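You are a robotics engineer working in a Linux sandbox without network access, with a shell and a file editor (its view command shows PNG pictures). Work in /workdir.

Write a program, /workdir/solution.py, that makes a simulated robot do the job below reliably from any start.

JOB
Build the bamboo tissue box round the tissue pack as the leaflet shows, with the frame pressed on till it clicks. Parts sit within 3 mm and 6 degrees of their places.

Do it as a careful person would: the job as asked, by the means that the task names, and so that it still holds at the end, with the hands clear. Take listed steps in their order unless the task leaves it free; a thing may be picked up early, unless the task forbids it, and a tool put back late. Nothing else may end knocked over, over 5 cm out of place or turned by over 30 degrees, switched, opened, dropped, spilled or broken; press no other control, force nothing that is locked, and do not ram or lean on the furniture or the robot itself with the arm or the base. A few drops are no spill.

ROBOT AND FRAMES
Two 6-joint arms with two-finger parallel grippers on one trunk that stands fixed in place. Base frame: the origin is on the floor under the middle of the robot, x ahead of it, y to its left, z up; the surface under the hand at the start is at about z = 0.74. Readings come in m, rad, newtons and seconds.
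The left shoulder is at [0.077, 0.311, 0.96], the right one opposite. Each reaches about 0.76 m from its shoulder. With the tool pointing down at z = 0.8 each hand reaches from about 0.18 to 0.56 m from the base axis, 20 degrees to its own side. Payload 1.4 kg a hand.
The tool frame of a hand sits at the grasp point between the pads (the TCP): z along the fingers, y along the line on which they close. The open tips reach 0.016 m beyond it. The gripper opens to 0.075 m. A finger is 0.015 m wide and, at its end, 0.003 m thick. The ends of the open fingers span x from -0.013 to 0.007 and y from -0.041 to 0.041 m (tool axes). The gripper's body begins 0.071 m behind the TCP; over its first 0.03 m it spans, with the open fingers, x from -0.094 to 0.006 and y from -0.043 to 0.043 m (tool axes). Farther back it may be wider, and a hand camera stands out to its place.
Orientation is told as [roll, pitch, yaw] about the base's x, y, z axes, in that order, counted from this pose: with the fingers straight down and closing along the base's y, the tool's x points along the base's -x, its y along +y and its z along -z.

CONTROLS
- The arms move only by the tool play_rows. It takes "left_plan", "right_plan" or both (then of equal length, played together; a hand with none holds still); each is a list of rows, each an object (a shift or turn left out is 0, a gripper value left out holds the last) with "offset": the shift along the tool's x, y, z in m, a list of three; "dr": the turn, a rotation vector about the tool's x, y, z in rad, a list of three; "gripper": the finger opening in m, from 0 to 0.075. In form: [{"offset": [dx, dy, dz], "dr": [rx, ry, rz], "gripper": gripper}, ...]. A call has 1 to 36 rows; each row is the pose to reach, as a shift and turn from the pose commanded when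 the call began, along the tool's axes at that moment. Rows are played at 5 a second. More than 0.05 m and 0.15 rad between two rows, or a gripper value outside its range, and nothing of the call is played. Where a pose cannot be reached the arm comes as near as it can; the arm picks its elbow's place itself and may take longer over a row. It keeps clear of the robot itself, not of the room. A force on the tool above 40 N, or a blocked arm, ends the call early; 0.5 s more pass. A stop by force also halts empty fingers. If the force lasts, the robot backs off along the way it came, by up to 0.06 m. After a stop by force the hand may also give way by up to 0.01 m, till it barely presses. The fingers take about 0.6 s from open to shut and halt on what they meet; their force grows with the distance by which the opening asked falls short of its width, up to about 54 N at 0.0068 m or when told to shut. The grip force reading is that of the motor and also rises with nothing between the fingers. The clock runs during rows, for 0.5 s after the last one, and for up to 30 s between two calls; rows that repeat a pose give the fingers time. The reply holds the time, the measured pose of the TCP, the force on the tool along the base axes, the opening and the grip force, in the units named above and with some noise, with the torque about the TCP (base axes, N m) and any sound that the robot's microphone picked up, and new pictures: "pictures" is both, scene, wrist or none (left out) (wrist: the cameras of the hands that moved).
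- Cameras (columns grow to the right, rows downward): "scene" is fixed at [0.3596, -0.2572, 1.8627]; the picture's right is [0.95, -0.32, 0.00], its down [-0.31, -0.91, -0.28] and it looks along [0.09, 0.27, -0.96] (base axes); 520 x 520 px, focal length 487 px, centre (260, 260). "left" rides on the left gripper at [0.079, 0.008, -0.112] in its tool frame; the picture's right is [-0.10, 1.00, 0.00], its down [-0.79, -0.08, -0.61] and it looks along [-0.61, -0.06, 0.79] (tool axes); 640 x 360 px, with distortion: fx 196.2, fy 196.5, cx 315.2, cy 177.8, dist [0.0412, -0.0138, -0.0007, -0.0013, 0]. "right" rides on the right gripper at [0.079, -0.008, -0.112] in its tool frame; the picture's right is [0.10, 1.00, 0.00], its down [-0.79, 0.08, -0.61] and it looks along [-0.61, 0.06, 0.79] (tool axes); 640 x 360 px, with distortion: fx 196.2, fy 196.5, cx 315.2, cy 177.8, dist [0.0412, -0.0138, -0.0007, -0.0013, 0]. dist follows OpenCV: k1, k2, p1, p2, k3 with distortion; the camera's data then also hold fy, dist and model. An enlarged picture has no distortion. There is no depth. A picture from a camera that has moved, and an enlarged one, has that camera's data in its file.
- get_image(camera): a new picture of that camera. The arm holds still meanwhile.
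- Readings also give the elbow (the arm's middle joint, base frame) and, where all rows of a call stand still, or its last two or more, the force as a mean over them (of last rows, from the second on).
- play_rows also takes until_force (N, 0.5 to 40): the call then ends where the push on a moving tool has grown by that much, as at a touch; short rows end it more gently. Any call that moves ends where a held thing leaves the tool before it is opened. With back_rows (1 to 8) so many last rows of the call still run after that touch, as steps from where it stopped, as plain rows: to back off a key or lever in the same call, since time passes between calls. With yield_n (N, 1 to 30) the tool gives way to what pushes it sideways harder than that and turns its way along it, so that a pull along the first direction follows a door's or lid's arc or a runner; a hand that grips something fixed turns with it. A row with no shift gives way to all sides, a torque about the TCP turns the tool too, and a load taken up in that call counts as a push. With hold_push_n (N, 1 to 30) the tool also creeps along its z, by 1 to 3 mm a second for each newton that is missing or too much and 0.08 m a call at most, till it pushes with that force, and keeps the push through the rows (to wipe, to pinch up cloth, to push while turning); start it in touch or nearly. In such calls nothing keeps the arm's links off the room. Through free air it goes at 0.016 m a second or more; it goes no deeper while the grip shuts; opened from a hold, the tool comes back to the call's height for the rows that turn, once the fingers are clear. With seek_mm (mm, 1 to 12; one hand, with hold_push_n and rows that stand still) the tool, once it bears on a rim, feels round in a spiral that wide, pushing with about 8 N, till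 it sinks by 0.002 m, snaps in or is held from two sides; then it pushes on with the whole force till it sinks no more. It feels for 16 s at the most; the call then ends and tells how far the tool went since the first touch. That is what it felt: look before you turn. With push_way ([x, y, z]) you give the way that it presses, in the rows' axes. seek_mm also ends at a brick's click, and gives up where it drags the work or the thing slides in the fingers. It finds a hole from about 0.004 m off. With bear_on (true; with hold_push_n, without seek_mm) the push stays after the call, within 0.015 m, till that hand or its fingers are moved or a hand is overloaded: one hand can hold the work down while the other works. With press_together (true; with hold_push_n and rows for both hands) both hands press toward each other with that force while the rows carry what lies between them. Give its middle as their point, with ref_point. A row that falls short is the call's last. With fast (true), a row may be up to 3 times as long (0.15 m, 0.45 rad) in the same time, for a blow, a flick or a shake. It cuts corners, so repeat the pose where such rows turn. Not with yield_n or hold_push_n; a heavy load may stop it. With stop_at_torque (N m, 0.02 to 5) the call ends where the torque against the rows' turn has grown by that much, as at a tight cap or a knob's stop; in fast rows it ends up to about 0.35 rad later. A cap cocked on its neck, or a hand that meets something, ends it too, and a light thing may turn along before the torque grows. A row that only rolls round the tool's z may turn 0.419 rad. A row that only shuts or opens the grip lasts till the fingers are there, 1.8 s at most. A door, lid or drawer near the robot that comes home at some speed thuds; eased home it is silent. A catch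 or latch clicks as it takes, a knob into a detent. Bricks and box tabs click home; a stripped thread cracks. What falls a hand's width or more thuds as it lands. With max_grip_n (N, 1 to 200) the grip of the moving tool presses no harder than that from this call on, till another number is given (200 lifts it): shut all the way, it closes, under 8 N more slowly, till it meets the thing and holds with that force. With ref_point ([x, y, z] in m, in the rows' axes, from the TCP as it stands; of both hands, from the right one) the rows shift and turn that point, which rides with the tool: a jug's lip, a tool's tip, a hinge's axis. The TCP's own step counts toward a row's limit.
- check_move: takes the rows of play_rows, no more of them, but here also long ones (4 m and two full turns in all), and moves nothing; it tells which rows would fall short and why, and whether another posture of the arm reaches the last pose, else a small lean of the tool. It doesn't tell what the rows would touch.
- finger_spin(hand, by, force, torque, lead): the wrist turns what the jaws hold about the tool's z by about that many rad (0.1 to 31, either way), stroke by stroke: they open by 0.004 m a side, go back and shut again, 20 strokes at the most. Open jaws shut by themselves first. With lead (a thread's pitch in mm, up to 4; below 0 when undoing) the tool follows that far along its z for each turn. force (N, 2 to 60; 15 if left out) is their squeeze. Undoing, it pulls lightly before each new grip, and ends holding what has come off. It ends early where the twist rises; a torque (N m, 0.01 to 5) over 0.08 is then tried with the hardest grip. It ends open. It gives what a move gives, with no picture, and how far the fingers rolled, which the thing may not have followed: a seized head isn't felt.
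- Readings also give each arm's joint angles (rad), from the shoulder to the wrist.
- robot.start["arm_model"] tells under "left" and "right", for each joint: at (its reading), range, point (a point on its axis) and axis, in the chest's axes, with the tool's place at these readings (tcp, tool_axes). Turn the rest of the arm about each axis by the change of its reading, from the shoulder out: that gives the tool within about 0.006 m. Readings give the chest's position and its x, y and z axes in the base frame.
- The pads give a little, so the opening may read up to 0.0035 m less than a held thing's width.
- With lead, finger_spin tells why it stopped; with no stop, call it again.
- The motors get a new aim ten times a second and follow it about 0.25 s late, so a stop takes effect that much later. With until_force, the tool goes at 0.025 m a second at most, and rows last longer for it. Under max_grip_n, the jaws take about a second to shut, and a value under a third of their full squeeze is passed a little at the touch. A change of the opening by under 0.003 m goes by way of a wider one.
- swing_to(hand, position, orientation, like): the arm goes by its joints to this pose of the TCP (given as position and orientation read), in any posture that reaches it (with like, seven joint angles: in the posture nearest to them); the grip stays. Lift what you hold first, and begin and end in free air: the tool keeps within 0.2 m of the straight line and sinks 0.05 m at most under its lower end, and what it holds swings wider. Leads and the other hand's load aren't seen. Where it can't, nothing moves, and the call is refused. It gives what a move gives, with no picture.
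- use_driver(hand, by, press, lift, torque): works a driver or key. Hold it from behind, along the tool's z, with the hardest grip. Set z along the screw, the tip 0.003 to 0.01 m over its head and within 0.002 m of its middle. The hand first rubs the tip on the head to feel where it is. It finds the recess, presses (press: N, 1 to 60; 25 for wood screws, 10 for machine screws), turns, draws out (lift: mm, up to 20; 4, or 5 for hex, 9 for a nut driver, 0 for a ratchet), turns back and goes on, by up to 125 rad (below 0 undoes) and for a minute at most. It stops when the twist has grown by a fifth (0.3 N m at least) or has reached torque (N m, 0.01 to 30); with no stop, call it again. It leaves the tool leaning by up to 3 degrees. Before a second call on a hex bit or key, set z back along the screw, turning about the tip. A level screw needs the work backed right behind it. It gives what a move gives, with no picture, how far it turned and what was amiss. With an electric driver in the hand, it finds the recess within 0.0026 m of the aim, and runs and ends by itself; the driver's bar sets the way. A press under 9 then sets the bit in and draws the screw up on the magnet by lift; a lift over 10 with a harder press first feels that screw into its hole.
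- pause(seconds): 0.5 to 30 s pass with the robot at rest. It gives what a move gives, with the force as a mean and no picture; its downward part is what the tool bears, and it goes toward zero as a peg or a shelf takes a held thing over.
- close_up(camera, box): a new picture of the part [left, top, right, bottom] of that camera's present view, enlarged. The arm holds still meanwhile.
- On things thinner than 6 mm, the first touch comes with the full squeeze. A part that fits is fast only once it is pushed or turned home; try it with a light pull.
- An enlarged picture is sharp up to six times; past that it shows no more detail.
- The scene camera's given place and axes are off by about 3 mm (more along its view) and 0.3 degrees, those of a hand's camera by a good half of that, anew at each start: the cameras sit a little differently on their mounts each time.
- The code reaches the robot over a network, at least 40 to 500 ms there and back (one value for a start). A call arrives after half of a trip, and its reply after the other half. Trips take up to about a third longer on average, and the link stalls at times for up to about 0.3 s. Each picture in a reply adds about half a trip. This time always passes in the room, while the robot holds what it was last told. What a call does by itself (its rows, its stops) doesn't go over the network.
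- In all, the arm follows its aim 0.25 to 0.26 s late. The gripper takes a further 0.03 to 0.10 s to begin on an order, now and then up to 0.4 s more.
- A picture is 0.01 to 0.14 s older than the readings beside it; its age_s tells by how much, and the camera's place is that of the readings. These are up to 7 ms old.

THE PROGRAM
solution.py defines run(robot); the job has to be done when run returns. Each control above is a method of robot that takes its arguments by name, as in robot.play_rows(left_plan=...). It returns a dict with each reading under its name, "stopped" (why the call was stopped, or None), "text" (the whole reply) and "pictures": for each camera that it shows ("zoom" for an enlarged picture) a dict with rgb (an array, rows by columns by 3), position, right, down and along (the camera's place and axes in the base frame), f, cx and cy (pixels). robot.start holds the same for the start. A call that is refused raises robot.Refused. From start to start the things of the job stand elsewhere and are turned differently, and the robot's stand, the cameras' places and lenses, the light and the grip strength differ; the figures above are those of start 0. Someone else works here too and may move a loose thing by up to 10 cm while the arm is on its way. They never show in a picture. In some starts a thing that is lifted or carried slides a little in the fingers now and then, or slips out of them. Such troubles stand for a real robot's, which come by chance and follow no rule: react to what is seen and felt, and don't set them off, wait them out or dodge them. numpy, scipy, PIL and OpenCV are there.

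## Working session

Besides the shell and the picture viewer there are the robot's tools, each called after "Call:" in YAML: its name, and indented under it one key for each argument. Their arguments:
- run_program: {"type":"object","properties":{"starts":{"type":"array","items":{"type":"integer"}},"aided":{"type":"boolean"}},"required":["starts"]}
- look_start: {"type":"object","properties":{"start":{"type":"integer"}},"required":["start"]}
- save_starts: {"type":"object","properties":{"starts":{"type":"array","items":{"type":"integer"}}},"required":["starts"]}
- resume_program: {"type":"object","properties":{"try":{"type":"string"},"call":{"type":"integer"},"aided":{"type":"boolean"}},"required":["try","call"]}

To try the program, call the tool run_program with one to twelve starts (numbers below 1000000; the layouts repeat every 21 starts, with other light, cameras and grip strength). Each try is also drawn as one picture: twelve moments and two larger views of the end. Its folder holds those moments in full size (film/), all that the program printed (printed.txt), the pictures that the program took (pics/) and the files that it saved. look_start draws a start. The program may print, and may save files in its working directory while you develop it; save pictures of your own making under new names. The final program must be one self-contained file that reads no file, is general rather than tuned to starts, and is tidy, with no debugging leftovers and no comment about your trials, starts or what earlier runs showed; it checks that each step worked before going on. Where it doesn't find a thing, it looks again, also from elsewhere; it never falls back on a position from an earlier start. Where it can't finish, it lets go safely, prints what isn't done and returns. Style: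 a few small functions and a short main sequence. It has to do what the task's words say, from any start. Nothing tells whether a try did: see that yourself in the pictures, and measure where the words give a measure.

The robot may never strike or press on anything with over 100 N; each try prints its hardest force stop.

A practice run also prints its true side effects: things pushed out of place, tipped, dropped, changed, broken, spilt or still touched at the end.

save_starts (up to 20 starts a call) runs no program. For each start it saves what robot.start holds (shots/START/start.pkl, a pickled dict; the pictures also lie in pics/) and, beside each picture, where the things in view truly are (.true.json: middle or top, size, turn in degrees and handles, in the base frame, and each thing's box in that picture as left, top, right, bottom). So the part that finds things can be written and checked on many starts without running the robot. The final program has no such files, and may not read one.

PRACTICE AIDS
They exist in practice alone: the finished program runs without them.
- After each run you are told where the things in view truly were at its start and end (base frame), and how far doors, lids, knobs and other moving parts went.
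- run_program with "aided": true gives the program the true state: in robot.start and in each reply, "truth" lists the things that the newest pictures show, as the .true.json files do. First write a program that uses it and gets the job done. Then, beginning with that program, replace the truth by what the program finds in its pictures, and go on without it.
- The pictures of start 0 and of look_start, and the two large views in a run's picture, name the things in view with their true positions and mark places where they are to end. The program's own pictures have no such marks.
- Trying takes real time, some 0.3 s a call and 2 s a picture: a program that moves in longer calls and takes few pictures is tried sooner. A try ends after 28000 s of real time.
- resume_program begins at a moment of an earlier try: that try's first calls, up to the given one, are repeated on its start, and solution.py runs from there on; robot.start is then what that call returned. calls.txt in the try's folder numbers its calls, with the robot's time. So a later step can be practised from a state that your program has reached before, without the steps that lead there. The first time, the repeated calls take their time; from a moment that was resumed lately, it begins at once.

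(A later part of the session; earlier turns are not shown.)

```bash
cd /workdir; ls; ls src dev runs; cat src/a_kin.py; cat src/b_shapes.py
```

```text
dev
pics
runs
shots
solution.py
src
start0
util.py
dev:
cal1.pkl
cal1.py
cal2.py
cal3.py
cal4.py
cal5.py
cal6.py
col.py
dims.py
e1.py
e2.py
e3.py
fing.py
gripgeo.py
lib.py
reach.py
rec.py
rec2.py
t_fit.py
t_kin.py

runs:
002_start0
003_start10
004_start10
005_start10
005_start3
005_start7

src:
a_kin.py
b_shapes.py
c_vision.py
import itertools
import math

import cv2
import numpy as np
from scipy.spatial import ConvexHull
from scipy.spatial.transform import Rotation

# ---------------------------------------------------------------- poses

X, Y, Z = np.eye(3)
DOWN = np.diag([-1.0, 1.0, -1.0])


def rot(vector):
    return cv2.Rodrigues(np.asarray(vector, float))[0]


def rotvec(matrix):
    return Rotation.from_matrix(matrix[:3, :3]).as_rotvec()


def pose(position=(0, 0, 0), matrix=np.eye(3)):
    out = np.eye(4)
    out[:3, :3], out[:3, 3] = matrix, position
    return out


def flat(x, y, z, yaw=0.0):
    return pose((x, y, z), rot(Z * yaw))


def inv(t):
    return pose(-t[:3, :3].T @ t[:3, 3], t[:3, :3].T)


def apply(t, points):
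    return np.asarray(points, float) @ t[:3, :3].T + t[:3, 3]


def shifted(t, vector):
    return pose(t[:3, 3] + vector, t[:3, :3])


def yaw_of(t):
    return math.atan2(t[1, 0], t[0, 0])


def wrap(angle, period=2 * math.pi):
    return (angle + period / 2) % period - period / 2


# ---------------------------------------------------------------- arm kinematics

SIDE = {"left": 1.0, "right": -1.0}
UPPER, FORE, FORE_BEND = 0.264, math.hypot(0.245, 0.06), math.atan2(0.06, 0.245)
WRIST, HAND, HAND_OFFSET = 0.074, 0.1663, 0.044
Q_LOW = np.array([-2.583, -1.536, 0.035, -1.536, 0.035, -2.059])
Q_HIGH = np.array([3.019, 2.059, 3.054, 1.536, 3.107, 2.059])


def chain(hand, q):
    """Tool pose, and a point and the axis of each of the six joints."""
    s = SIDE[hand]
    point = np.array([0.06, 0.3 * s, 0.96])
    frame, points, axes = np.eye(3), [], []
    steps = ((-s * Z, 0, (0.02, 0, 0)), (Y, 0, (0, 0, UPPER)), (Y, 1, (0.245, 0, 0.06)),
             (Y, 1, (0, 0, -WRIST)), (s * X, 1, (0, 0, 0)), (s * Z, 0, (-HAND_OFFSET, 0, -HAND)))
    for angle, (axis, square, link) in zip(q, steps):
        points.append(point)
        axes.append(frame @ axis)
        frame = frame @ rot(axis * (angle - square * math.pi / 2))
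        point = point + frame @ link
    return pose(point, frame @ DOWN), np.array(points), np.array(axes)


def forward(hand, q):
    return chain(hand, q)[0]


def inverse(hand, tool):
    """Joint angles for a tool pose and their margin (rad) to the limits; below 0 is out of reach."""
    s = SIDE[hand]
    wrist = tool[:3, 3] - HAND_OFFSET * tool[:3, 0] - HAND * tool[:3, 2] - (0.06, 0.3 * s, 0.96)
    heading = math.atan2(wrist[1], wrist[0])
    c, n = math.cos(heading), math.sin(heading)
    local = np.array([[c, n, 0], [-n, c, 0], [0, 0, 1]]) @ tool[:3, :3]
    pitch = math.atan2(-local[0, 2], -local[2, 2])
    lean = math.asin(min(1.0, max(-1.0, local[1, 2])))
    roll = yaw_of(rot(-X * lean) @ rot(-Y * pitch) @ local @ DOWN)
    out = math.hypot(wrist[0], wrist[1]) - 0.02 + WRIST * math.sin(pitch)
    up = wrist[2] + WRIST * math.cos(pitch)
    span = math.hypot(out, up)
    cosine = (span ** 2 - UPPER ** 2 - FORE ** 2) / (2 * UPPER * FORE)
    bend = math.acos(min(1.0, max(-1.0, cosine)))
    q2 = math.atan2(out, up) - math.atan2(FORE * math.sin(bend), UPPER + FORE * math.cos(bend))
    q3 = bend + FORE_BEND
    q = np.array([-s * heading, q2, q3, wrap(pitch - q2 - q3 + math.pi), s * lean + math.pi / 2, s * roll])
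    stretch = bend - 0.25 if cosine < 1 else -0.25 - 10 * (cosine - 1)
    return q, min(stretch, (q - Q_LOW).min(), (Q_HIGH - q).min())


# ---------------------------------------------------------------- shapes of the kit (drawn in mm)

TABLE = 0.74
GREEN, WOOD, WHITE, GREY = range(4)


def rectangle(length, width, x=0.0, y=0.0):
    return np.array([(1, -1), (1, 1), (-1, 1), (-1, -1)]) * (length / 2, width / 2) + (x, y)


def oval(length, width, x=0.0, y=0.0, sides=24):
    angles = np.arange(sides) * 2 * math.pi / sides
    return np.c_[np.cos(angles) * length / 2 + x, np.sin(angles) * width / 2 + y]


class Shape:
    """Points along the edges of a part, for finding it, and convex solids, for what it hides or hits."""

    def __init__(self, colour=WOOD):
        self.colour, self.solids, self.corners = colour, [], np.zeros((0, 3))
        self.edges = np.zeros((0, 14))

    def edge(self, start, end, face, other, smooth=False):
        start, end = np.array(start) / 1000, np.array(end) / 1000
        length = np.linalg.norm(end - start)
        count = max(1, round(length / (0.002 if length < 0.03 else 0.004)))
        points = start + np.outer((np.arange(count) + 0.5) / count, end - start)
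        rest = np.r_[(end - start) / length, face, other, length / count, smooth]
        self.edges = np.vstack([self.edges, np.c_[points, np.tile(rest, (count, 1))]])
        return self

    def prism(self, outline, low, high, hole=False, top=True, foot=True, upright=True):
        after = np.roll(outline, -1, axis=0)
        along = after - outline
        normals = np.c_[along[:, 1], -along[:, 0], np.zeros(len(along))] / np.linalg.norm(along, axis=1)[:, None]
        normals = -normals if hole else normals
        for a, b, normal, before in zip(outline, after, normals, np.roll(normals, 1, axis=0)):
            if top:
                self.edge((*a, high), (*b, high), normal, Z)
            if foot:
                self.edge((*a, low), (*b, low), normal, normal if hole else -Z)
            if upright and not hole:
                self.edge((*a, low), (*a, high), normal, before, smooth=normal @ before > 0.8)
        return self

    def hull(self, points):
        points = np.array(points) / 1000
        self.solids.append(np.unique(ConvexHull(points).equations.round(6), axis=0))
        self.corners = np.vstack([self.corners, points])
        return self

    def solid(self, outline, low, high):
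        return self.hull([(*p, z) for p in outline for z in (low, high)])

    def block(self, outline, low, high, **edges):
        return self.prism(outline, low, high, **edges).solid(outline, low, high)

    def ring(self, outer, inner, low, high):
        """Solids round an opening, both outlines having the same number of corners."""
        for k in range(len(outer)):
            self.solid([outer[k - 1], outer[k], inner[k], inner[k - 1]], low, high)
        return self


CORNERS = np.array([(-64, -49), (64, -49), (64, 49), (-64, 49)])
STAND_PLACES, RACK_PLACES = (-82.5, -27.5, 27.5, 82.5), (-63, -21, 21, 63)


def make_board():
    shape = Shape().block(rectangle(150, 120), 0, 12)
    for x, y in CORNERS:
        shape.prism(rectangle(10.6, 10.6, x, y), 2, 12, hole=True, foot=False)
    for y in (-33, 33):
        shape.block(rectangle(70, 6, 0, y), 12, 22, foot=False)
    return shape


def make_post():
    """Origin under the shoulder; the grooves face +x and +y."""
    outline = np.array([(-10, -10), (10, -10), (10, -3), (3.5, -3), (3.5, 3), (10, 3), (10, 10), (3, 10),
                        (3, 3.5), (-3, 3.5), (-3, 10), (-10, 10)])
    shape = Shape().prism(outline, 0, 75, foot=False, upright=False).block(rectangle(20, 20), 0, 75, top=False)
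    for side in (-3, 3):
        shape.edge((10, side, 0), (10, side, 75), X, X).edge((side, 10, 0), (side, 10, 75), Y, Y)
    shape.block(rectangle(10, 10), -10, 0, top=False)
    return shape.prism(oval(8, 8, sides=12), 75, 81, foot=False, top=False).solid(oval(8, 8, sides=6), 75, 83)


def make_stand():
    shape = Shape().block(rectangle(220, 50), 0, 18)
    for x in STAND_PLACES:
        shape.prism(rectangle(10.6, 10.6, x), 8, 18, hole=True, foot=False)
    return shape


def make_rack():
    shape = Shape().block(rectangle(132, 160), 0, 20)
    for y in RACK_PLACES:
        shape.prism(rectangle(120, 6, 0, y), 6, 20, hole=True, foot=False)
    return shape


def make_slotted(length, width, low, high, slot):
    shape = Shape().prism(rectangle(length, width), low, high).prism(oval(*slot), 0, high, hole=True)
    outer = np.array([(1, 0), (1, 1), (0, 1), (-1, 1), (-1, 0), (-1, -1), (0, -1), (1, -1)]) * (length / 2, width / 2)
    return shape.ring(outer, oval(*slot, sides=8) * 1.05, low, high)


def make_frame():
    outer, inner = rectangle(150, 120), rectangle(108, 78)
    shape = Shape().prism(outer, 0, 12).prism(inner, 0, 12, hole=True).ring(outer, inner, 0, 12)
    for x, y in CORNERS:
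        shape.prism(oval(9.5, 9.5, x, y, 12), 0, 12, hole=True, foot=False)
    return shape


SHAPES = {
    "board": make_board(), "post": make_post(), "stand": make_stand(), "rack": make_rack(), "frame": make_frame(),
    "short": Shape().block(rectangle(87, 4), 0, 74), "long": Shape().block(rectangle(117, 4), 0, 74),
    "pack": Shape(WHITE).block(rectangle(104, 58), 0, 50),
    "plate": make_slotted(100, 56, 0, 10, (60, 26)), "lid": make_slotted(122, 92, 8, 14, (60, 26)),
}


def make_finger(side):
    shape = Shape(GREY)
    shape.hull([(x, side * y, z) for z, back, thick in ((16, -5, 3), (-8, -29, 8)) for x in (7, back) for y in (0, thick)])
    shape.hull([(x, side * y, z) for z, back, thick in ((-8, -29, 8), (-36, -62, 21)) for x in (7, back) for y in (0, thick)])
    return shape.hull([(x, side * y, z) for z, back in ((-36, -62), (-47, -96), (-75, -96)) for x in (8, back) for y in (0, 25)])


FINGERS = {side: make_finger(side) for side in (-1, 1)}
PALM = Shape(GREY).solid(rectangle(104, 88, -44), -88, -56).solid(oval(60, 60, -44, sides=8), -200, -88)


class Body:
    def __init__(self, kind, at, shape=None):
        self.kind, self.pose, self.shape = kind, at, shape or SHAPES[kind]


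def gripper(tool, gap):
    fingers = [Body("finger", tool @ pose(Y * side * gap / 2), FINGERS[side]) for side in (-1, 1)]
    return fingers + [Body("palm", tool, PALM)]
```

```bash
cd /workdir; cat src/c_vision.py; cat dev/lib.py; cat dev/rec.py; cat dev/rec2.py; cat util.py
```

```text
# ---------------------------------------------------------------- pictures


def ramp(value, low, high):
    return np.clip((value - low) / (high - low), 0, 1)


def sample(image, pixels):
    grid = np.ascontiguousarray(pixels.reshape(-1, pixels.shape[-2], 2), np.float32)
    out = cv2.remap(image, grid, None, cv2.INTER_LINEAR, borderMode=cv2.BORDER_REPLICATE)
    return out.reshape(pixels.shape[:-1] + image.shape[2:])


def table_colour(rgb):
    pixels = rgb[::4, ::4].reshape(-1, 3).astype(float)
    green = (pixels[:, 1] > 1.1 * pixels[:, 0]) & (pixels[:, 1] > 1.07 * pixels[:, 2]) & (pixels[:, 1] > 30)
    return np.median(pixels[green], axis=0) if green.mean() > 0.03 else np.array([95.0, 116.0, 96.0])


class View:
    """A picture with its camera, and how much each pixel looks like table, wood, white or gripper."""

    def __init__(self, picture, camera=None):
        self.rgb, self.f, self.centre = picture["rgb"], picture["f"], np.array([picture["cx"], picture["cy"]]) - 0.5
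        self.camera = camera_pose(picture) if camera is None else camera
        self.size = np.array(self.rgb.shape[1::-1])
        self.smooth = cv2.GaussianBlur(self.rgb.astype(np.float32), (0, 0), 0.7)
        self.tint = np.log((self.smooth + 3) / (table_colour(self.rgb) + 3)).astype(np.float32)
        red, green, blue = self.tint.transpose(2, 0, 1)
        wood = ramp(red - blue, 0.14, 0.3)
        table = ramp(green - (red + blue) / 2, -0.13, -0.07) * (1 - wood)
        white = (1 - wood) * ramp(blue, 0.1, 0.35) * (1 - table * ramp(blue, 0.6, 0.4))
        self.colours = np.dstack([table * (1 - white), wood, white, (1 - wood) * (1 - table) * (1 - white)]).astype(np.float32)

    def project(self, points):
        local = (points - self.camera[:3, 3]) @ self.camera[:3, :3]
        return self.centre + self.f * local[..., :2] / np.maximum(local[..., 2:], 1e-3)

    def rays(self, pixels):
        return np.c_[(pixels - self.centre) / self.f, np.ones(len(pixels))] @ self.camera[:3, :3].T

    def slopes(self, points):
        """Pixels moved per metre moved, for each point."""
        local = (points - self.camera[:3, 3]) @ self.camera[:3, :3]
        axes = self.camera[:3, :3].T
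        return self.f * (axes[:2] - local[:, :2, None] / local[:, 2:, None] * axes[2]) / local[:, 2:, None]

    def inside(self, pixels, border=3):
        return ((pixels > border) & (pixels < self.size - 1 - border)).all(axis=-1)


def camera_pose(picture):
    axes = np.c_[picture["right"], picture["down"], picture["along"]]
    return pose(picture["position"], Rotation.from_matrix(axes).as_matrix())


def cast(origin, rays, bodies):
    """How far along each ray the first body lies, and that body's colour."""
    nearest, colour = np.full(len(rays), np.inf), np.full(len(rays), GREEN)
    for body in bodies:
        start, ways = apply(inv(body.pose), origin), rays @ body.pose[:3, :3]
        for planes in body.shape.solids:
            speed = ways @ planes[:, :3].T + 1e-12
            reach = -(planes[:, :3] @ start + planes[:, 3] + 0.0001) / speed
            enter = np.where(speed < 0, reach, -np.inf).max(axis=1)
            hit = (enter < np.where(speed > 0, reach, np.inf).min(axis=1)) & (enter > 0) & (enter < nearest)
            nearest[hit], colour[hit] = enter[hit], body.shape.colour
    return nearest, colour


class Outline:
    """The points on the bodies' edges that a camera should see, with the colour due on either side."""

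    def __init__(self, view, bodies):
        eye = view.camera[:3, 3]
        rows = []
        for index, body in enumerate(bodies):
            edges = body.shape.edges
            towards = apply(inv(body.pose), eye) - edges[:, :3]
            towards /= np.linalg.norm(towards, axis=1)[:, None]
            one, other = (towards * edges[:, 6:9]).sum(axis=1), (towards * edges[:, 9:12]).sum(axis=1)
            edges = edges[np.where(edges[:, 13] > 0, one * other < 0, np.maximum(one, other) > 0.02)]
            rows.append(np.c_[apply(body.pose, edges[:, :3]), edges[:, 3:6] @ body.pose[:3, :3].T, edges[:, 12],
                              np.full(len(edges), index)])
        rows = np.vstack(rows)
        rows = rows[((rows[:, :3] - eye) @ view.camera[:3, 2] > 0.03) & view.inside(view.project(rows[:, :3]))]
        sight = rows[:, :3] - eye
        rows = rows[cast(eye, sight, bodies)[0] > 1 - 0.002 / np.linalg.norm(sight, axis=1)]
        pixels = view.project(rows[:, :3])
        along = np.einsum("nij,nj->ni", view.slopes(rows[:, :3]), rows[:, 3:6]) * rows[:, 6:7]
        spacing = np.linalg.norm(along, axis=1) + 1e-9
        along /= spacing[:, None]
        normals = along[:, ::-1] * (-1, 1)
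        sides = np.stack([cast(eye, view.rays(pixels + s * normals), bodies)[1] for s in (-2.5, 2.5)], axis=1)
        own = np.array([body.shape.colour for body in bodies])[rows[:, 7].astype(int)]
        keep = np.where(own == GREY, (sides == GREEN).sum(axis=1) == 1, (sides != GREY).all(axis=1) & (sides != GREEN).any(axis=1))
        self.points, self.owner, self.sides = rows[keep, :3], rows[keep, 7].astype(int), sides[keep]
        self.along, self.normals = along[keep], normals[keep]
        self.weights = np.minimum(spacing[keep] / 6, 1) * np.where(self.sides[:, 0] == self.sides[:, 1], 0.6, 1)


def edge_candidates(view, outline, pixels, reach):
    """Offsets of the picture's edges across each outline point, and how well each of them fits it."""
    steps = np.arange(-reach - 3, reach + 4)
    lines = pixels[:, None] + steps[:, None] * outline.normals[:, None]
    profile = sum(sample(view.smooth, lines + shift * outline.along[:, None]) for shift in (-1.5, 0, 1.5)) / 3
    change = np.linalg.norm(profile[:, 2:] - profile[:, :-2], axis=2)
    before, peak, after = change[:, 1:-3], change[:, 2:-2], change[:, 3:-1]
    offsets = steps[3:-3] + np.clip((after - before) / (2 * (2 * peak - before - after) + 1e-6), -0.5, 0.5)
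    strength = ramp(peak / (profile[:, 3:-3].sum(axis=2) / 3 + 20), 0.035, 0.14) * (peak >= before) * (peak > after)
    colours, rows = sample(view.colours, lines), np.arange(len(pixels))
    low, high = colours[rows, :, outline.sides[:, 0]], colours[rows, :, outline.sides[:, 1]]
    match = np.maximum(low[:, :-6], low[:, 1:-5]) * np.maximum(high[:, 6:], high[:, 5:-1])
    return offsets, strength * (0.08 + 0.92 * match) * view.inside(pixels)[:, None]


class Freedom:
    """A way in which some bodies may lie off their assumed place: a spread of shifts and turns about a frame."""

    def __init__(self, bodies, frame, spread):
        spread = np.asarray(spread, float)
        self.bodies, self.frame = bodies, frame
        self.spread = spread if spread.ndim == 2 else np.diag(spread)[:, spread > 0]

    def motion(self, amount):
        twist = self.spread @ amount
        return self.frame @ pose(twist[:3], rot(twist[3:])) @ inv(self.frame)

    def rates(self, points):
        axes = self.frame[:3, :3]
        turns = np.cross((axes @ self.spread[3:]).T, (points - self.frame[:3, 3])[:, None])
        return axes @ self.spread[:3] + turns.transpose(0, 2, 1)


class Fit:
    """Moves bodies within their freedoms till their edges lie on those of the picture."""

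    def __init__(self, view, bodies, freedoms):
        self.view, self.bodies, self.freedoms = view, bodies, freedoms
        self.cuts = np.cumsum([0] + [f.spread.shape[1] for f in freedoms])
        self.amount, self.score = np.zeros(self.cuts[-1]), 0.0
        self.information = np.eye(len(self.amount))
        self.look_from(self.amount)
        if len(self.outline.points) > 8:
            trials = [self.refine(start, scales) for start, scales in self.starts()]
            best = max(trials, key=lambda trial: trial[1])[0]
            self.look_from(best)
            if len(self.outline.points) > 8:
                self.amount, self.score = self.refine(best, (1.5, 1, 0.8, 0.7, 0.7))

    def motions(self, amount=None):
        amount = self.amount if amount is None else amount
        return [f.motion(amount[a:b]) for f, a, b in zip(self.freedoms, self.cuts, self.cuts[1:])]

    def moved(self, amount):
        """The whole motion of each body; freedoms that are listed later act first."""
        out = [np.eye(4) for _ in self.bodies]
        for freedom, motion in zip(self.freedoms, self.motions(amount)):
            out = [t @ motion if body in freedom.bodies else t for t, body in zip(out, self.bodies)]
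        return np.array(out)

    def pose_of(self, body):
        return self.moved(self.amount)[self.bodies.index(body)] @ body.pose

    def look_from(self, amount):
        moved = self.moved(amount)
        line = self.outline = Outline(self.view, [Body(b.kind, t @ b.pose, b.shape) for t, b in zip(moved, self.bodies)])
        back = np.linalg.inv(moved)[line.owner]
        self.rest = np.einsum("nij,nj->ni", back[:, :3, :3], line.points) + back[:, :3, 3]
        rates = [f.rates(self.rest) * np.array([b in f.bodies for b in self.bodies])[line.owner, None, None]
                 for f in self.freedoms]
        self.rates = self.view.slopes(line.points) @ np.concatenate(rates, axis=2)
        self.found = np.zeros(len(line.points))

    def pixels(self, amount):
        moved = self.moved(amount)[self.outline.owner]
        return self.view.project(np.einsum("nij,nj->ni", moved[:, :3, :3], self.rest) + moved[:, :3, 3])

    def starts(self):
        """Guesses to refine: the assumed place and, if that is vague, the places where the colours agree best."""
        line = self.outline
        vague = np.percentile(np.linalg.norm(np.einsum("ni,nik->nk", line.normals, self.rates), axis=1), 75)
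        out = [(self.amount, (3, 2, 1.5, 1))]
        border = np.flatnonzero(line.sides[:, 0] != line.sides[:, 1])
        if vague < 2 or len(border) < 10:
            return out
        border = border[::max(1, len(border) // 200)]
        random, pixels = np.random.default_rng(0), self.pixels(self.amount)[border]
        guesses, step = np.zeros((1, len(self.amount))), 1.3
        for blur in (vague / 3, vague / 6, vague / 12):
            colours = cv2.GaussianBlur(self.view.colours, (0, 0), max(1.0, blur))
            guesses = guesses[random.integers(len(guesses), size=1500)] + step * random.normal(size=(1500, len(self.amount)))
            moved = pixels + np.einsum("nik,gk->gni", self.rates[border], guesses)
            apart = max(2.0, blur) * line.normals[border]
            change = sample(colours, moved + apart) - sample(colours, moved - apart)
            rows = np.arange(len(border))
            agree = (change[:, rows, line.sides[border, 1]] - change[:, rows, line.sides[border, 0]]) @ line.weights[border]
            order = np.argsort(0.3 * (guesses ** 2).sum(axis=1) - agree)
            guesses, step = guesses[order[:25]], step / 3.5
        return out + [(guess, (4, 3, 2, 1.5, 1)) for guess in guesses[[0, 4, 12]]]

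    def refine(self, amount, scales):
        line = self.outline
        rates = np.einsum("ni,nik->nk", line.normals, self.rates)
        for scale in scales:
            offsets, fits = edge_candidates(self.view, line, self.pixels(amount), int(2.5 * scale) + 1)
            start = amount
            for _ in range(4):
                near = fits * np.exp(-0.5 * ((offsets - (rates @ (amount - start))[:, None]) / scale) ** 2)
                total = near.sum(axis=1)
                weights = line.weights * total / (total + 0.15) / max(scale, 1) ** 2
                wanted = (near * offsets).sum(axis=1) / (total + 1e-9)
                self.information = (rates.T * weights) @ rates + np.eye(len(amount))
                amount = start + np.linalg.solve(self.information, rates.T @ (weights * wanted) - start)
        self.found = np.minimum(2 * (fits * np.exp(-0.5 * ((offsets - (rates @ (amount - start))[:, None]) / 1.2) ** 2)).max(axis=1), 1)
        return amount, line.weights @ self.found - 0.5 * amount @ amount

    def support(self, *bodies):
        """The share of these bodies' edges that was found, and how much of them is in view."""
        mine = np.isin(self.outline.owner, [self.bodies.index(b) for b in bodies])
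        weights = self.outline.weights[mine]
        return weights @ self.found[mine] / (weights.sum() + 1e-9), weights.sum()
import sys,json,pickle,glob,time,os
sys.path[:0]=['/workdir']
from util import *
for _f in sorted(glob.glob('/workdir/src/[a-y]_*.py')): exec(compile(open(_f).read(),_f,'exec'))
np.set_printoptions(precision=3,suppress=True,linewidth=170)
def loadpic(p):
    c=json.load(open(p.replace('.png','.json'))); c={k:(np.array(v) if isinstance(v,list) else v) for k,v in c.items()}
    c['rgb']=np.array(Image.open(p).convert('RGB'))
    if 'dist' in c:
        K=np.array([[c['f'],0,c['cx']-.5],[0,c['fy'],c['cy']-.5],[0,0,1]]);K2=K.copy();K2[1,1]=c['f']
        c['rgb']=cv2.undistort(c['rgb'],K,c['dist'],None,K2)
    return c
def draw(fit,s=2,prior=False):
    im=cv2.resize(fit.view.rgb,None,fx=s,fy=s,interpolation=cv2.INTER_CUBIC)
    if len(fit.rest)==0: return im
    if prior:
        for p in fit.pixels(fit.amount*0): cv2.circle(im,tuple(((p+.5)*s-.5).round().astype(int)),1,(255,255,0),-1)
    for p,f in zip(fit.pixels(fit.amount),fit.found):
        cv2.circle(im,tuple((((p+.5)*s-.5)*16).round().astype(int)),14,(0,0,255) if f>.5 else (255,0,0),-1,cv2.LINE_AA,4)
    return im
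KIND={'floor board':'board','grooved post':'post','short panel':'short','long panel':'long','tissue pack':'pack','press plate':'plate','slotted lid':'lid','box frame':'frame','post stand':'stand','panel rack':'rack'}
def truebodies(th,postyaw=0):
    o=[]
    for t in th:
        if t['name'] not in KIND: continue
        k=KIND[t['name']]; z=t['foot_top_z'][0]+(.01 if k=='post' else 0)
        o.append(Body(k,flat(*t['centre'][:2],z,math.radians(t['yaw']+(postyaw if k=='post' else 0)))))
    return o
def truth(i): return json.load(open(f'/workdir/shots/{i}/pics/000_scene.true.json'))['things']

import pickle, time
class Rec:
    def __init__(s, robot):
        s.r=robot; s.start=robot.start; s.Refused=robot.Refused; s.log=[]; s.t0=time.time()
    def __getattr__(s, name):
        def f(**k):
            t=time.time()
            r=getattr(s.r,name)(**k)
            s.log.append((name,k,{a:b for a,b in r.items() if a!='pictures'},time.time()-t))
            return r
        return f
    def save(s):
        pickle.dump(s.log,open('log.pkl','wb'))
        print('real', time.time()-s.t0)
np.set_printoptions(precision=4,suppress=True,linewidth=170)
def swing(robot,hand,T):
    return robot.swing_to(hand=hand,position=[float(v) for v in T[:3,3]],orientation=[float(v) for v in Rotation.from_matrix(T[:3,:3]@DOWN).as_euler('xyz')])
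def tool(x,y,z,yaw=0,tilt=0,lean=0):
    return pose((x,y,z),rot(Z*yaw)@rot(-Y*tilt)@rot(X*lean)@DOWN)
def qof(r,h): return np.delete(r[h+'_joint angles'],2)
def rows(cmd,targets,g=None):
    out=[]
    for T in targets:
        D=inv(cmd)@T; row={'offset':[float(v) for v in D[:3,3]],'dr':[float(v) for v in rotvec(D)]}
        if g is not None: row['gripper']=g
        out.append(row)
    return out

OUT=open('out.txt','w')
def P(*a): print(*a,file=OUT,flush=True)
class H:
    def __init__(s,robot,h): s.r=robot; s.h=h; s.cmd=None
    def meas(s,r): return pose(r[s.h+'_position'],Rotation.from_euler('xyz',r[s.h+'_orientation']).as_matrix()@DOWN)
    def rep(s,tag,r):
        P(tag,s.h,'t',r['time'],'p',np.array(r[s.h+'_position']),'err',(s.meas(r)[:3,3]-s.cmd[:3,3])*1000,'rot',np.degrees(rotvec(s.meas(r)@inv(s.cmd))).round(1),'F',r[s.h+'_force'],'gap',r[s.h+'_finger_gap'],r[s.h+'_gripper_force'],r['stopped'],[l for l in r['text'].split('\n') if not l.startswith(('left_','right_','time','chest','left joints','right joints'))])
        return r
    def sw(s,T,tag='sw'):
        s.cmd=T; return s.rep(tag,swing(s.r,s.h,T))
    def mv(s,T,g=None,v=.02,hold=0,tag='mv',**k):
        d=T[:3,3]-s.cmd[:3,3]; w=rotvec(T@inv(s.cmd)); n=int(max(1,np.ceil(np.linalg.norm(d)/v),np.ceil(np.linalg.norm(w)/.13)))
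        L=[pose(s.cmd[:3,3]+d*i/n,rot(w*i/n)@s.cmd[:3,:3]) for i in range(1,n+1)]+[T]*hold
        r=s.r.play_rows(**{s.h+'_plan':rows(s.cmd,L,g)},**k); s.cmd=T
        return s.rep(tag,r)
    def dz(s,d,**k): return s.mv(shifted(s.cmd,Z*d),**k)
    def grip(s,g,**k): return s.mv(s.cmd,g=g,tag='grip',**k)
def things(r): 
    o={}
    for t in r['truth']: o.setdefault(t['name'],[]).append(t)
    return o
def run(robot):
    robot=Rec(robot)
    try: go(robot)
    finally: robot.save()
def zoom_at(robot,p,size=90):
    c=robot.start['pictures']['scene']; d=np.array(p)-c['position']; u=c['cx']+c['f']*(d@c['right'])/(d@c['along']); v=c['cy']+c['f']*(d@c['down'])/(d@c['along'])
    u=int(np.clip(u-size/2,0,520-size));v=int(np.clip(v-size/2,0,520-size))
    return robot.close_up(camera='scene',box=[u,v,u+size,v+size])
from PIL import Image
import numpy as np
def mont(l,n,name,scale=1):
    l=[Image.fromarray(i) if isinstance(i,np.ndarray) else (Image.open(i) if isinstance(i,str) else i) for i in l]
    w=max(i.size[0] for i in l);h=max(i.size[1] for i in l)
    m=Image.new('RGB',(w*n,h*((len(l)+n-1)//n)))
    for k,i in enumerate(l): m.paste(i,((k%n)*w,(k//n)*h))
    if scale!=1: m=m.resize((int(m.size[0]*scale),int(m.size[1]*scale)),Image.LANCZOS)
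    m.save(name)
```

View /workdir/start0/pics/000_scene.png

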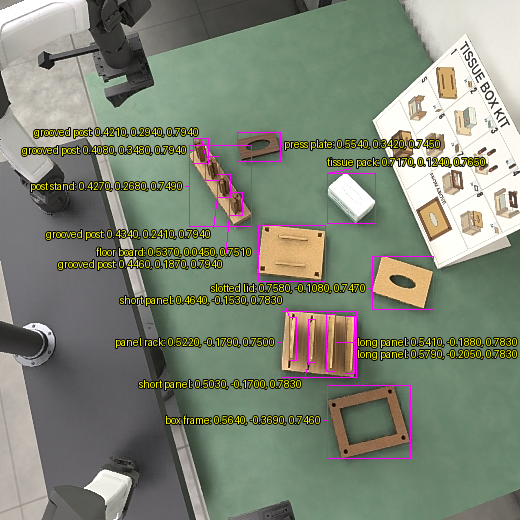

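```bash
cd /workdir; cat dev/dims.py; cat dev/cal1.py; cat dev/fing.py; python3 -c "
import json
d=json.load(open('shots/0/pics/000_scene.true.json'))
for t in d['things']: print(t)
print({k:v for k,v in d.items() if k!='things'})"; ls runs/005_start10/pics | head -80 | tr '\n' ' '; cat dev/e3.py
```

```text
__name__='x'
exec(open('dev/cal1.py').read())
from scipy.spatial import cKDTree
def board(L=150,W=120,H=12,sx=64,sy=49,s=10.6,rl=70,ry=33,rw=6,rh=22):
    sh=Shape().block(rectangle(L,W),0,H)
    for x,y in np.sign(CORNERS)*(sx,sy): sh.prism(rectangle(s,s,x,y),2,H,hole=True,foot=False)
    for y in(-ry,ry): sh.block(rectangle(rl,rw,0,y),H,rh,foot=False)
    return sh
def post(w=20,H=75,g=6,d=3.5,pd=8,go=0):
    w=w/2;a,b=go-g/2,go+g/2
    o=np.array([(-w,-w),(w,-w),(w,a),(d,a),(d,b),(w,b),(w,w),(b,w),(b,d),(a,d),(a,w),(-w,w)])
    sh=Shape().prism(o,0,H,foot=False,upright=False).block(rectangle(2*w,2*w),0,H,top=False)
    for s in(a,b): sh.edge((w,s,0),(w,s,H),X,X).edge((s,w,0),(s,w,H),Y,Y)
    return sh.prism(oval(pd,pd,sides=12),H,H+6,foot=False,top=False).solid(oval(8,8,sides=6),H,83)
def frame(L=150,W=120,H=12,l=108,w=78,x=64,y=49,d=9.5):
    o,i=rectangle(L,W),rectangle(l,w); sh=Shape().prism(o,0,H).prism(i,0,H,hole=True).ring(o,i,0,H)
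    for a,b in np.sign(CORNERS)*(x,y): sh.prism(oval(d,d,a,b,12),0,H,hole=True,foot=False)
    return sh
def plate(L=100,W=56,H=10,a=64,b=28): return make_slotted(L,W,0,H,(a,b))
def lid(L=122,W=92,lo=8,H=14,a=64,b=28): return make_slotted(L,W,lo,H,(a,b))
def pack(L=104,W=58,H=50): return Shape(WHITE).block(rectangle(L,W),0,H,foot=False)
def rack(L=132,W=160,H=20,sl=121,sw=5.4,a=21,b=63):
    sh=Shape().block(rectangle(L,W),0,H)
    for y in(-b,-a,a,b): sh.prism(rectangle(sl,sw,0,y),6,H,hole=True,foot=False)
    return sh
def stand(L=220,W=50,H=18): return Shape().block(rectangle(L,W),0,H)
def short(L=87,t=4,H=74): return Shape().block(rectangle(L,t),0,H)
def long(L=117,t=4,H=74): return Shape().block(rectangle(L,t),0,H)
import inspect
F={f.__name__:f for f in(board,post,frame,plate,lid,pack,rack,stand,short,long)}
Pm={k:{n:float(p.default) for n,p in inspect.signature(f).parameters.items()} for k,f in F.items()}
def resid(f):
    off,fits=edge_candidates(f.view,f.outline,f.pixels(f.amount),4); near=fits*np.exp(-.5*(off/1.5)**2); k=near.argmax(1); i=np.arange(len(k))
    return off[i,k],near[i,k]
pics=[(f'runs/002_start0/pics/{n:03d}_zoom.png',0,None) for n in range(7,14)]
for st in(10,3,7): pics+=[(fn,st,None) for cam,fn,r,name in shots(f'runs/005_start{st}') if cam=='scene' and name=='close_up']
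pics+=[(fn,10,r) for cam,fn,r,name in shots('runs/003_start10') if name=='close_up']
state={}
for it in range(3):
    for k in F: SHAPES[k]=F[k](**Pm[k])
    Dv={k:[(F[k](**{**Pm[k],n:Pm[k][n]+1e-3}).edges[:,:3]-SHAPES[k].edges[:,:3])*1e3 if len(F[k](**{**Pm[k],n:Pm[k][n]+1e-3}).edges)==len(SHAPES[k].edges) else (SHAPES[k].edges[:,:3]-F[k](**{**Pm[k],n:Pm[k][n]-1e-3}).edges[:,:3])*1e3 for n in Pm[k]] for k in F}
    cuts=dict(zip(F,np.cumsum([0]+[len(Pm[k]) for k in F]))); n=sum(len(p) for p in Pm.values()); H=np.eye(n)*1;g=np.zeros(n)
    for fn,st,r in pics:
        v=View(loadpic(fn)); B=truebodies(truth(st),180); G=gripper(meas(r,'left'),r['left_finger_gap']) if r else []
        if fn in state:
            for b,p in zip(B,state[fn]): b.pose=p
        top=Freedom(B,meas(r,'left'),np.array([.008]*3+[.05]*3)*(.1 if it else 1)) if r else Freedom(B,flat(.5,0,.74),np.array([.006,.006,.001,0,0,0])*(.1 if it else 1))
        f=Fit(v,B+G,[top]+[Freedom([b],b.pose,[.0004,.0004,0,0,0,.007]) for b in B]); state[fn]=[f.pose_of(b) for b in B]
        e,w=resid(f); L=f.outline; w=w*L.weights; J=np.zeros((len(e),n)); sl=np.einsum('ni,nij->nj',L.normals,v.slopes(L.points))
        for i,b in enumerate(B):
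            m=L.owner==i
            if m.any():
                idx=cKDTree(b.shape.edges[:,:3]).query(apply(inv(b.pose),f.rest[m]))[1]
                for j,d in enumerate(Dv[b.kind]): J[m,cuts[b.kind]+j]=(sl[m]*(d[idx]@f.pose_of(b)[:3,:3].T)).sum(1)
        Jc=np.einsum('ni,nik->nk',L.normals,f.rates); Hi=np.linalg.inv((Jc.T*w)@Jc+np.eye(Jc.shape[1])*.3); C=(J.T*w)@Jc
        H+=(J.T*w)@J-C@Hi@C.T; g+=(J.T*w)@e-C@Hi@(Jc.T*w)@e
    d=np.linalg.solve(H,g)
    for k in F:
        for j,nm in enumerate(Pm[k]): Pm[k][nm]+=d[cuts[k]+j]
for k in F: print(k,{a:round(float(b),2) for a,b in Pm[k].items()})
exec(open('dev/lib.py').read())
def shots(run):
    log=pickle.load(open(run+'/log.pkl','rb')); files=sorted(glob.glob(run+'/pics/*.png'))[3:]; out=[]; last=None; k=0
    for name,kw,r,dt in log:
        if 'left_position' in r: last=r
        if name in('get_image','close_up'): out.append((kw['camera'],files[k],last,name)); k+=1
    return out
def meas(r,h): return pose(r[h+'_position'],Rotation.from_euler('xyz',r[h+'_orientation']).as_matrix()@DOWN)
if __name__=='__main__':
  res={}
  for st in (10,3,7):
    S=shots(f'runs/005_start{st}')
    th=pickle.load(open(f'runs/005_start{st}/log.pkl','rb'))[2][2]['truth']
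    th+= [t for t in truth(st) if t['name'] not in [x['name'] for x in th]]
    B=truebodies(th,180); d=[]
    for cam,fn,r,name in S:
        if cam=='scene' and name=='close_up':
            v=View(loadpic(fn)); f=Fit(v,B,[Freedom(B,flat(.5,0,.74),[.006,.006,0,0,0,0])]+[Freedom([b],b.pose,[.0005,.0005,0,0,0,.01]) for b in B])
            d.append(f.amount[:2]*6)
            for b in B:
                if f.support(b)[1]>(30 if b.kind in('post','short','long') else 110): b.pose=pose(b.pose[:3,3],f.pose_of(b)[:3,:3])
    print(st,np.array(d).T)
    ims=[];rows=[]
    for cam,fn,r,name in S:
        if cam=='scene': continue
        v=View(loadpic(fn))
        if v.f>400: continue
        T=meas(r,cam); G=gripper(T,r[cam+'_finger_gap'])
        f=Fit(v,B+G,[Freedom(B,T,[.008,.008,.008,.05,.05,.05])]+[Freedom([b],b.pose,[.0003,.0003,0,0,0,.002]) for b in B if b.kind not in('post','short','long')])
        D=f.motions()[0]; true=inv(D)@T; sup=f.support(*B)
        cov=np.linalg.inv(f.information)[:6,:6]
        rows.append(dict(h=cam,q=np.delete(r[cam+'_joint angles'],2),T=T,true=true,sup=sup,cov=cov,mount=inv(T)@v.camera,fn=fn,B=[(b.kind,f.pose_of(b)) for b in B],gap=r[cam+'_finger_gap']))
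        if st==10: print(cam,np.round(sup,2),(true[:3,3]-T[:3,3])*1000,np.degrees(rotvec(true@inv(T))),np.sqrt(np.diag(cov))[:3]*8)
        ims.append(draw(f,1,True))
    res[st]=rows
    if st==10: mont(ims[:6]+ims[26:32],3,'pics/m1.png')
  pickle.dump(res,open('dev/cal1.pkl','wb'))
__name__='x'
exec(open('dev/cal1.py').read())
ims=[]
for st in (10,3,7):
  for cam,fn,r,name in shots(f'runs/005_start{st}'):
    if cam=='scene': continue
    v=View(loadpic(fn))
    if v.f<400: continue
    T=meas(r,cam); gap=r[cam+'_finger_gap']; print(st,cam,gap,(inv(T)@v.camera)[:3,3]*1000,np.degrees(rotvec(inv(T)@v.camera)))
    im=np.clip(v.rgb*1.6,0,255).astype('u1')
    for s in(-1,1):
        pts=np.array([(-29,0,-8),(-5,0,16),(7,0,16),(7,0,-20),(7,0,16),(7,3,16),(7,8,-8)])/1000*(1,s,1)+Y*s*gap/2
        cv2.polylines(im,[(v.project(apply(T,pts))*16).astype('i4')],False,(255,0,0),1,cv2.LINE_AA,4)
    ims.append(im[60:330] if gap>.01 else im[60:330,200:440])
m=np.vstack([np.hstack(ims[k:k+4]) for k in(0,4,8)]); Image.fromarray(m).save('pics/m1.png')
{'name': 'floor board', 'centre': [0.537, 0.045, 0.751], 'size': [0.15, 0.12, 0.022], 'yaw': 155.0, 'tilt': 0, 'foot_top_z': [0.74, 0.762], 'box': [258, 225, 325, 281]}
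{'name': 'grooved post', 'centre': [0.408, 0.348, 0.794], 'size': [0.02, 0.02, 0.093], 'yaw': -77.0, 'tilt': 0, 'foot_top_z': [0.748, 0.841], 'box': [193, 138, 208, 163]}
{'name': 'grooved post', 'centre': [0.421, 0.294, 0.794], 'size': [0.02, 0.02, 0.093], 'yaw': 13.0, 'tilt': 0, 'foot_top_z': [0.748, 0.841], 'box': [205, 156, 219, 180]}
{'name': 'grooved post', 'centre': [0.434, 0.241, 0.794], 'size': [0.02, 0.02, 0.093], 'yaw': 13.0, 'tilt': 0, 'foot_top_z': [0.748, 0.841], 'box': [217, 174, 230, 197]}
{'name': 'grooved post', 'centre': [0.446, 0.187, 0.794], 'size': [0.02, 0.02, 0.093], 'yaw': 103.0, 'tilt': 0, 'foot_top_z': [0.748, 0.841], 'box': [229, 192, 242, 215]}
{'name': 'short panel', 'centre': [0.464, -0.153, 0.783], 'size': [0.087, 0.004, 0.074], 'yaw': -115.0, 'tilt': 0, 'foot_top_z': [0.746, 0.82], 'box': [289, 317, 296, 360]}
{'name': 'short panel', 'centre': [0.503, -0.17, 0.783], 'size': [0.087, 0.004, 0.074], 'yaw': -115.0, 'tilt': 0, 'foot_top_z': [0.746, 0.82], 'box': [308, 319, 315, 362]}
{'name': 'long panel', 'centre': [0.541, -0.188, 0.783], 'size': [0.117, 0.004, 0.074], 'yaw': -115.0, 'tilt': 0, 'foot_top_z': [0.746, 0.82], 'box': [326, 314, 335, 371]}
{'name': 'long panel', 'centre': [0.579, -0.205, 0.783], 'size': [0.117, 0.004, 0.074], 'yaw': -115.0, 'tilt': 0, 'foot_top_z': [0.746, 0.82], 'box': [345, 316, 354, 373]}
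{'name': 'tissue pack', 'centre': [0.717, 0.124, 0.765], 'size': [0.104, 0.058, 0.05], 'yaw': 113.0, 'tilt': 0, 'foot_top_z': [0.74, 0.79], 'box': [327, 173, 375, 223]}
{'name': 'press plate', 'centre': [0.554, 0.342, 0.745], 'size': [0.1, 0.056, 0.01], 'yaw': -4.0, 'tilt': 0, 'foot_top_z': [0.74, 0.75], 'box': [237, 132, 280, 161]}
{'name': 'slotted lid', 'centre': [0.758, -0.108, 0.747], 'size': [0.122, 0.092, 0.014], 'yaw': 142.0, 'tilt': 0, 'foot_top_z': [0.74, 0.754], 'box': [372, 256, 433, 309]}
{'name': 'box frame', 'centre': [0.564, -0.369, 0.746], 'size': [0.15, 0.12, 0.012], 'yaw': 174.0, 'tilt': 0, 'foot_top_z': [0.74, 0.752], 'box': [327, 385, 410, 458]}
{'name': 'post stand', 'centre': [0.427, 0.268, 0.749], 'size': [0.22, 0.05, 0.018], 'yaw': -77.0, 'tilt': 0, 'foot_top_z': [0.74, 0.758], 'box': [189, 145, 251, 226]}
{'name': 'panel rack', 'centre': [0.522, -0.179, 0.75], 'size': [0.132, 0.16, 0.02], 'yaw': -115.0, 'tilt': 0, 'foot_top_z': [0.74, 0.76], 'box': [281, 311, 356, 377]}
{'time_s': 0.0}
000_left.json 000_left.png 000_right.json 000_right.png 000_scene.json 000_scene.png 003_scene.json 003_scene.png 004_zoom.json 004_zoom.png 005_zoom.json 005_zoom.png 006_zoom.json 006_zoom.png 007_zoom.json 007_zoom.png 008_zoom.json 008_zoom.png 009_zoom.json 009_zoom.png 011_zoom.json 011_zoom.png 013_zoom.json 013_zoom.png 017_zoom.json 017_zoom.png 019_zoom.json 019_zoom.png 021_zoom.json 021_zoom.png 024_zoom.json 024_zoom.png 026_zoom.json 026_zoom.png 028_zoom.json 028_zoom.png 030_zoom.json 030_zoom.png 033_zoom.json 033_zoom.png 035_zoom.json 035_zoom.png 037_zoom.json 037_zoom.png 039_zoom.json 039_zoom.png 042_zoom.json 042_zoom.png 044_zoom.json 044_zoom.png 046_zoom.json 046_zoom.png 048_zoom.json 048_zoom.png 051_zoom.json 051_zoom.png 053_zoom.json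 053_zoom.png 055_zoom.json 055_zoom.png 057_zoom.json 057_zoom.png 060_zoom.json 060_zoom.png 062_zoom.json 062_zoom.png 064_zoom.json 064_zoom.png 066_zoom.json 066_zoom.png 069_zoom.json 069_zoom.png 071_zoom.json 071_zoom.png 073_zoom.json 073_zoom.png 077_zoom.json 077_zoom.png 079_zoom.json 079_zoom.png def go(robot):
    A={h:H(robot,h) for h in SIDE}
    park={h:tool(.16,.55*SIDE[h],.95,1.0*SIDE[h]) for h in SIDE}
    for h in SIDE: A[h].sw(park[h])
    th=things(robot.get_image(camera='scene'))
    P(th)
    for k,v in th.items():
        if 'post'!=k[-4:] and 'panel'!=k[-5:]: zoom_at(robot,v[0]['centre'],100)
    rng=np.random.default_rng(1)
    for h in SIDE:
        s=SIDE[h]
        for g in (.075,0.0):
            A[h].grip(g); robot.close_up(camera=h,box=[245,120,385,199])
        A[h].grip(.02)
        n=0
        while n<26:
            T=tool(rng.uniform(.28,.62),s*rng.uniform(-.1,.4),rng.uniform(.885,.92),rng.uniform(-1.3,.6)*s,rng.choice([0,0,0,rng.uniform(-.2,.7)]),rng.choice([0,0,rng.uniform(-.4,.4)]))@pose((0,0,0),rot(Z*rng.uniform(-2,2)))
            if inverse(h,T)[1]<.05 or apply(T,(.09,0,-.11))[2]<.91: continue
            try: A[h].sw(T)
            except robot.Refused as e: P('refused',e); continue
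            n+=1; robot.close_up(camera=h,box=[80,0,560,270])
        A[h].sw(park[h])
```

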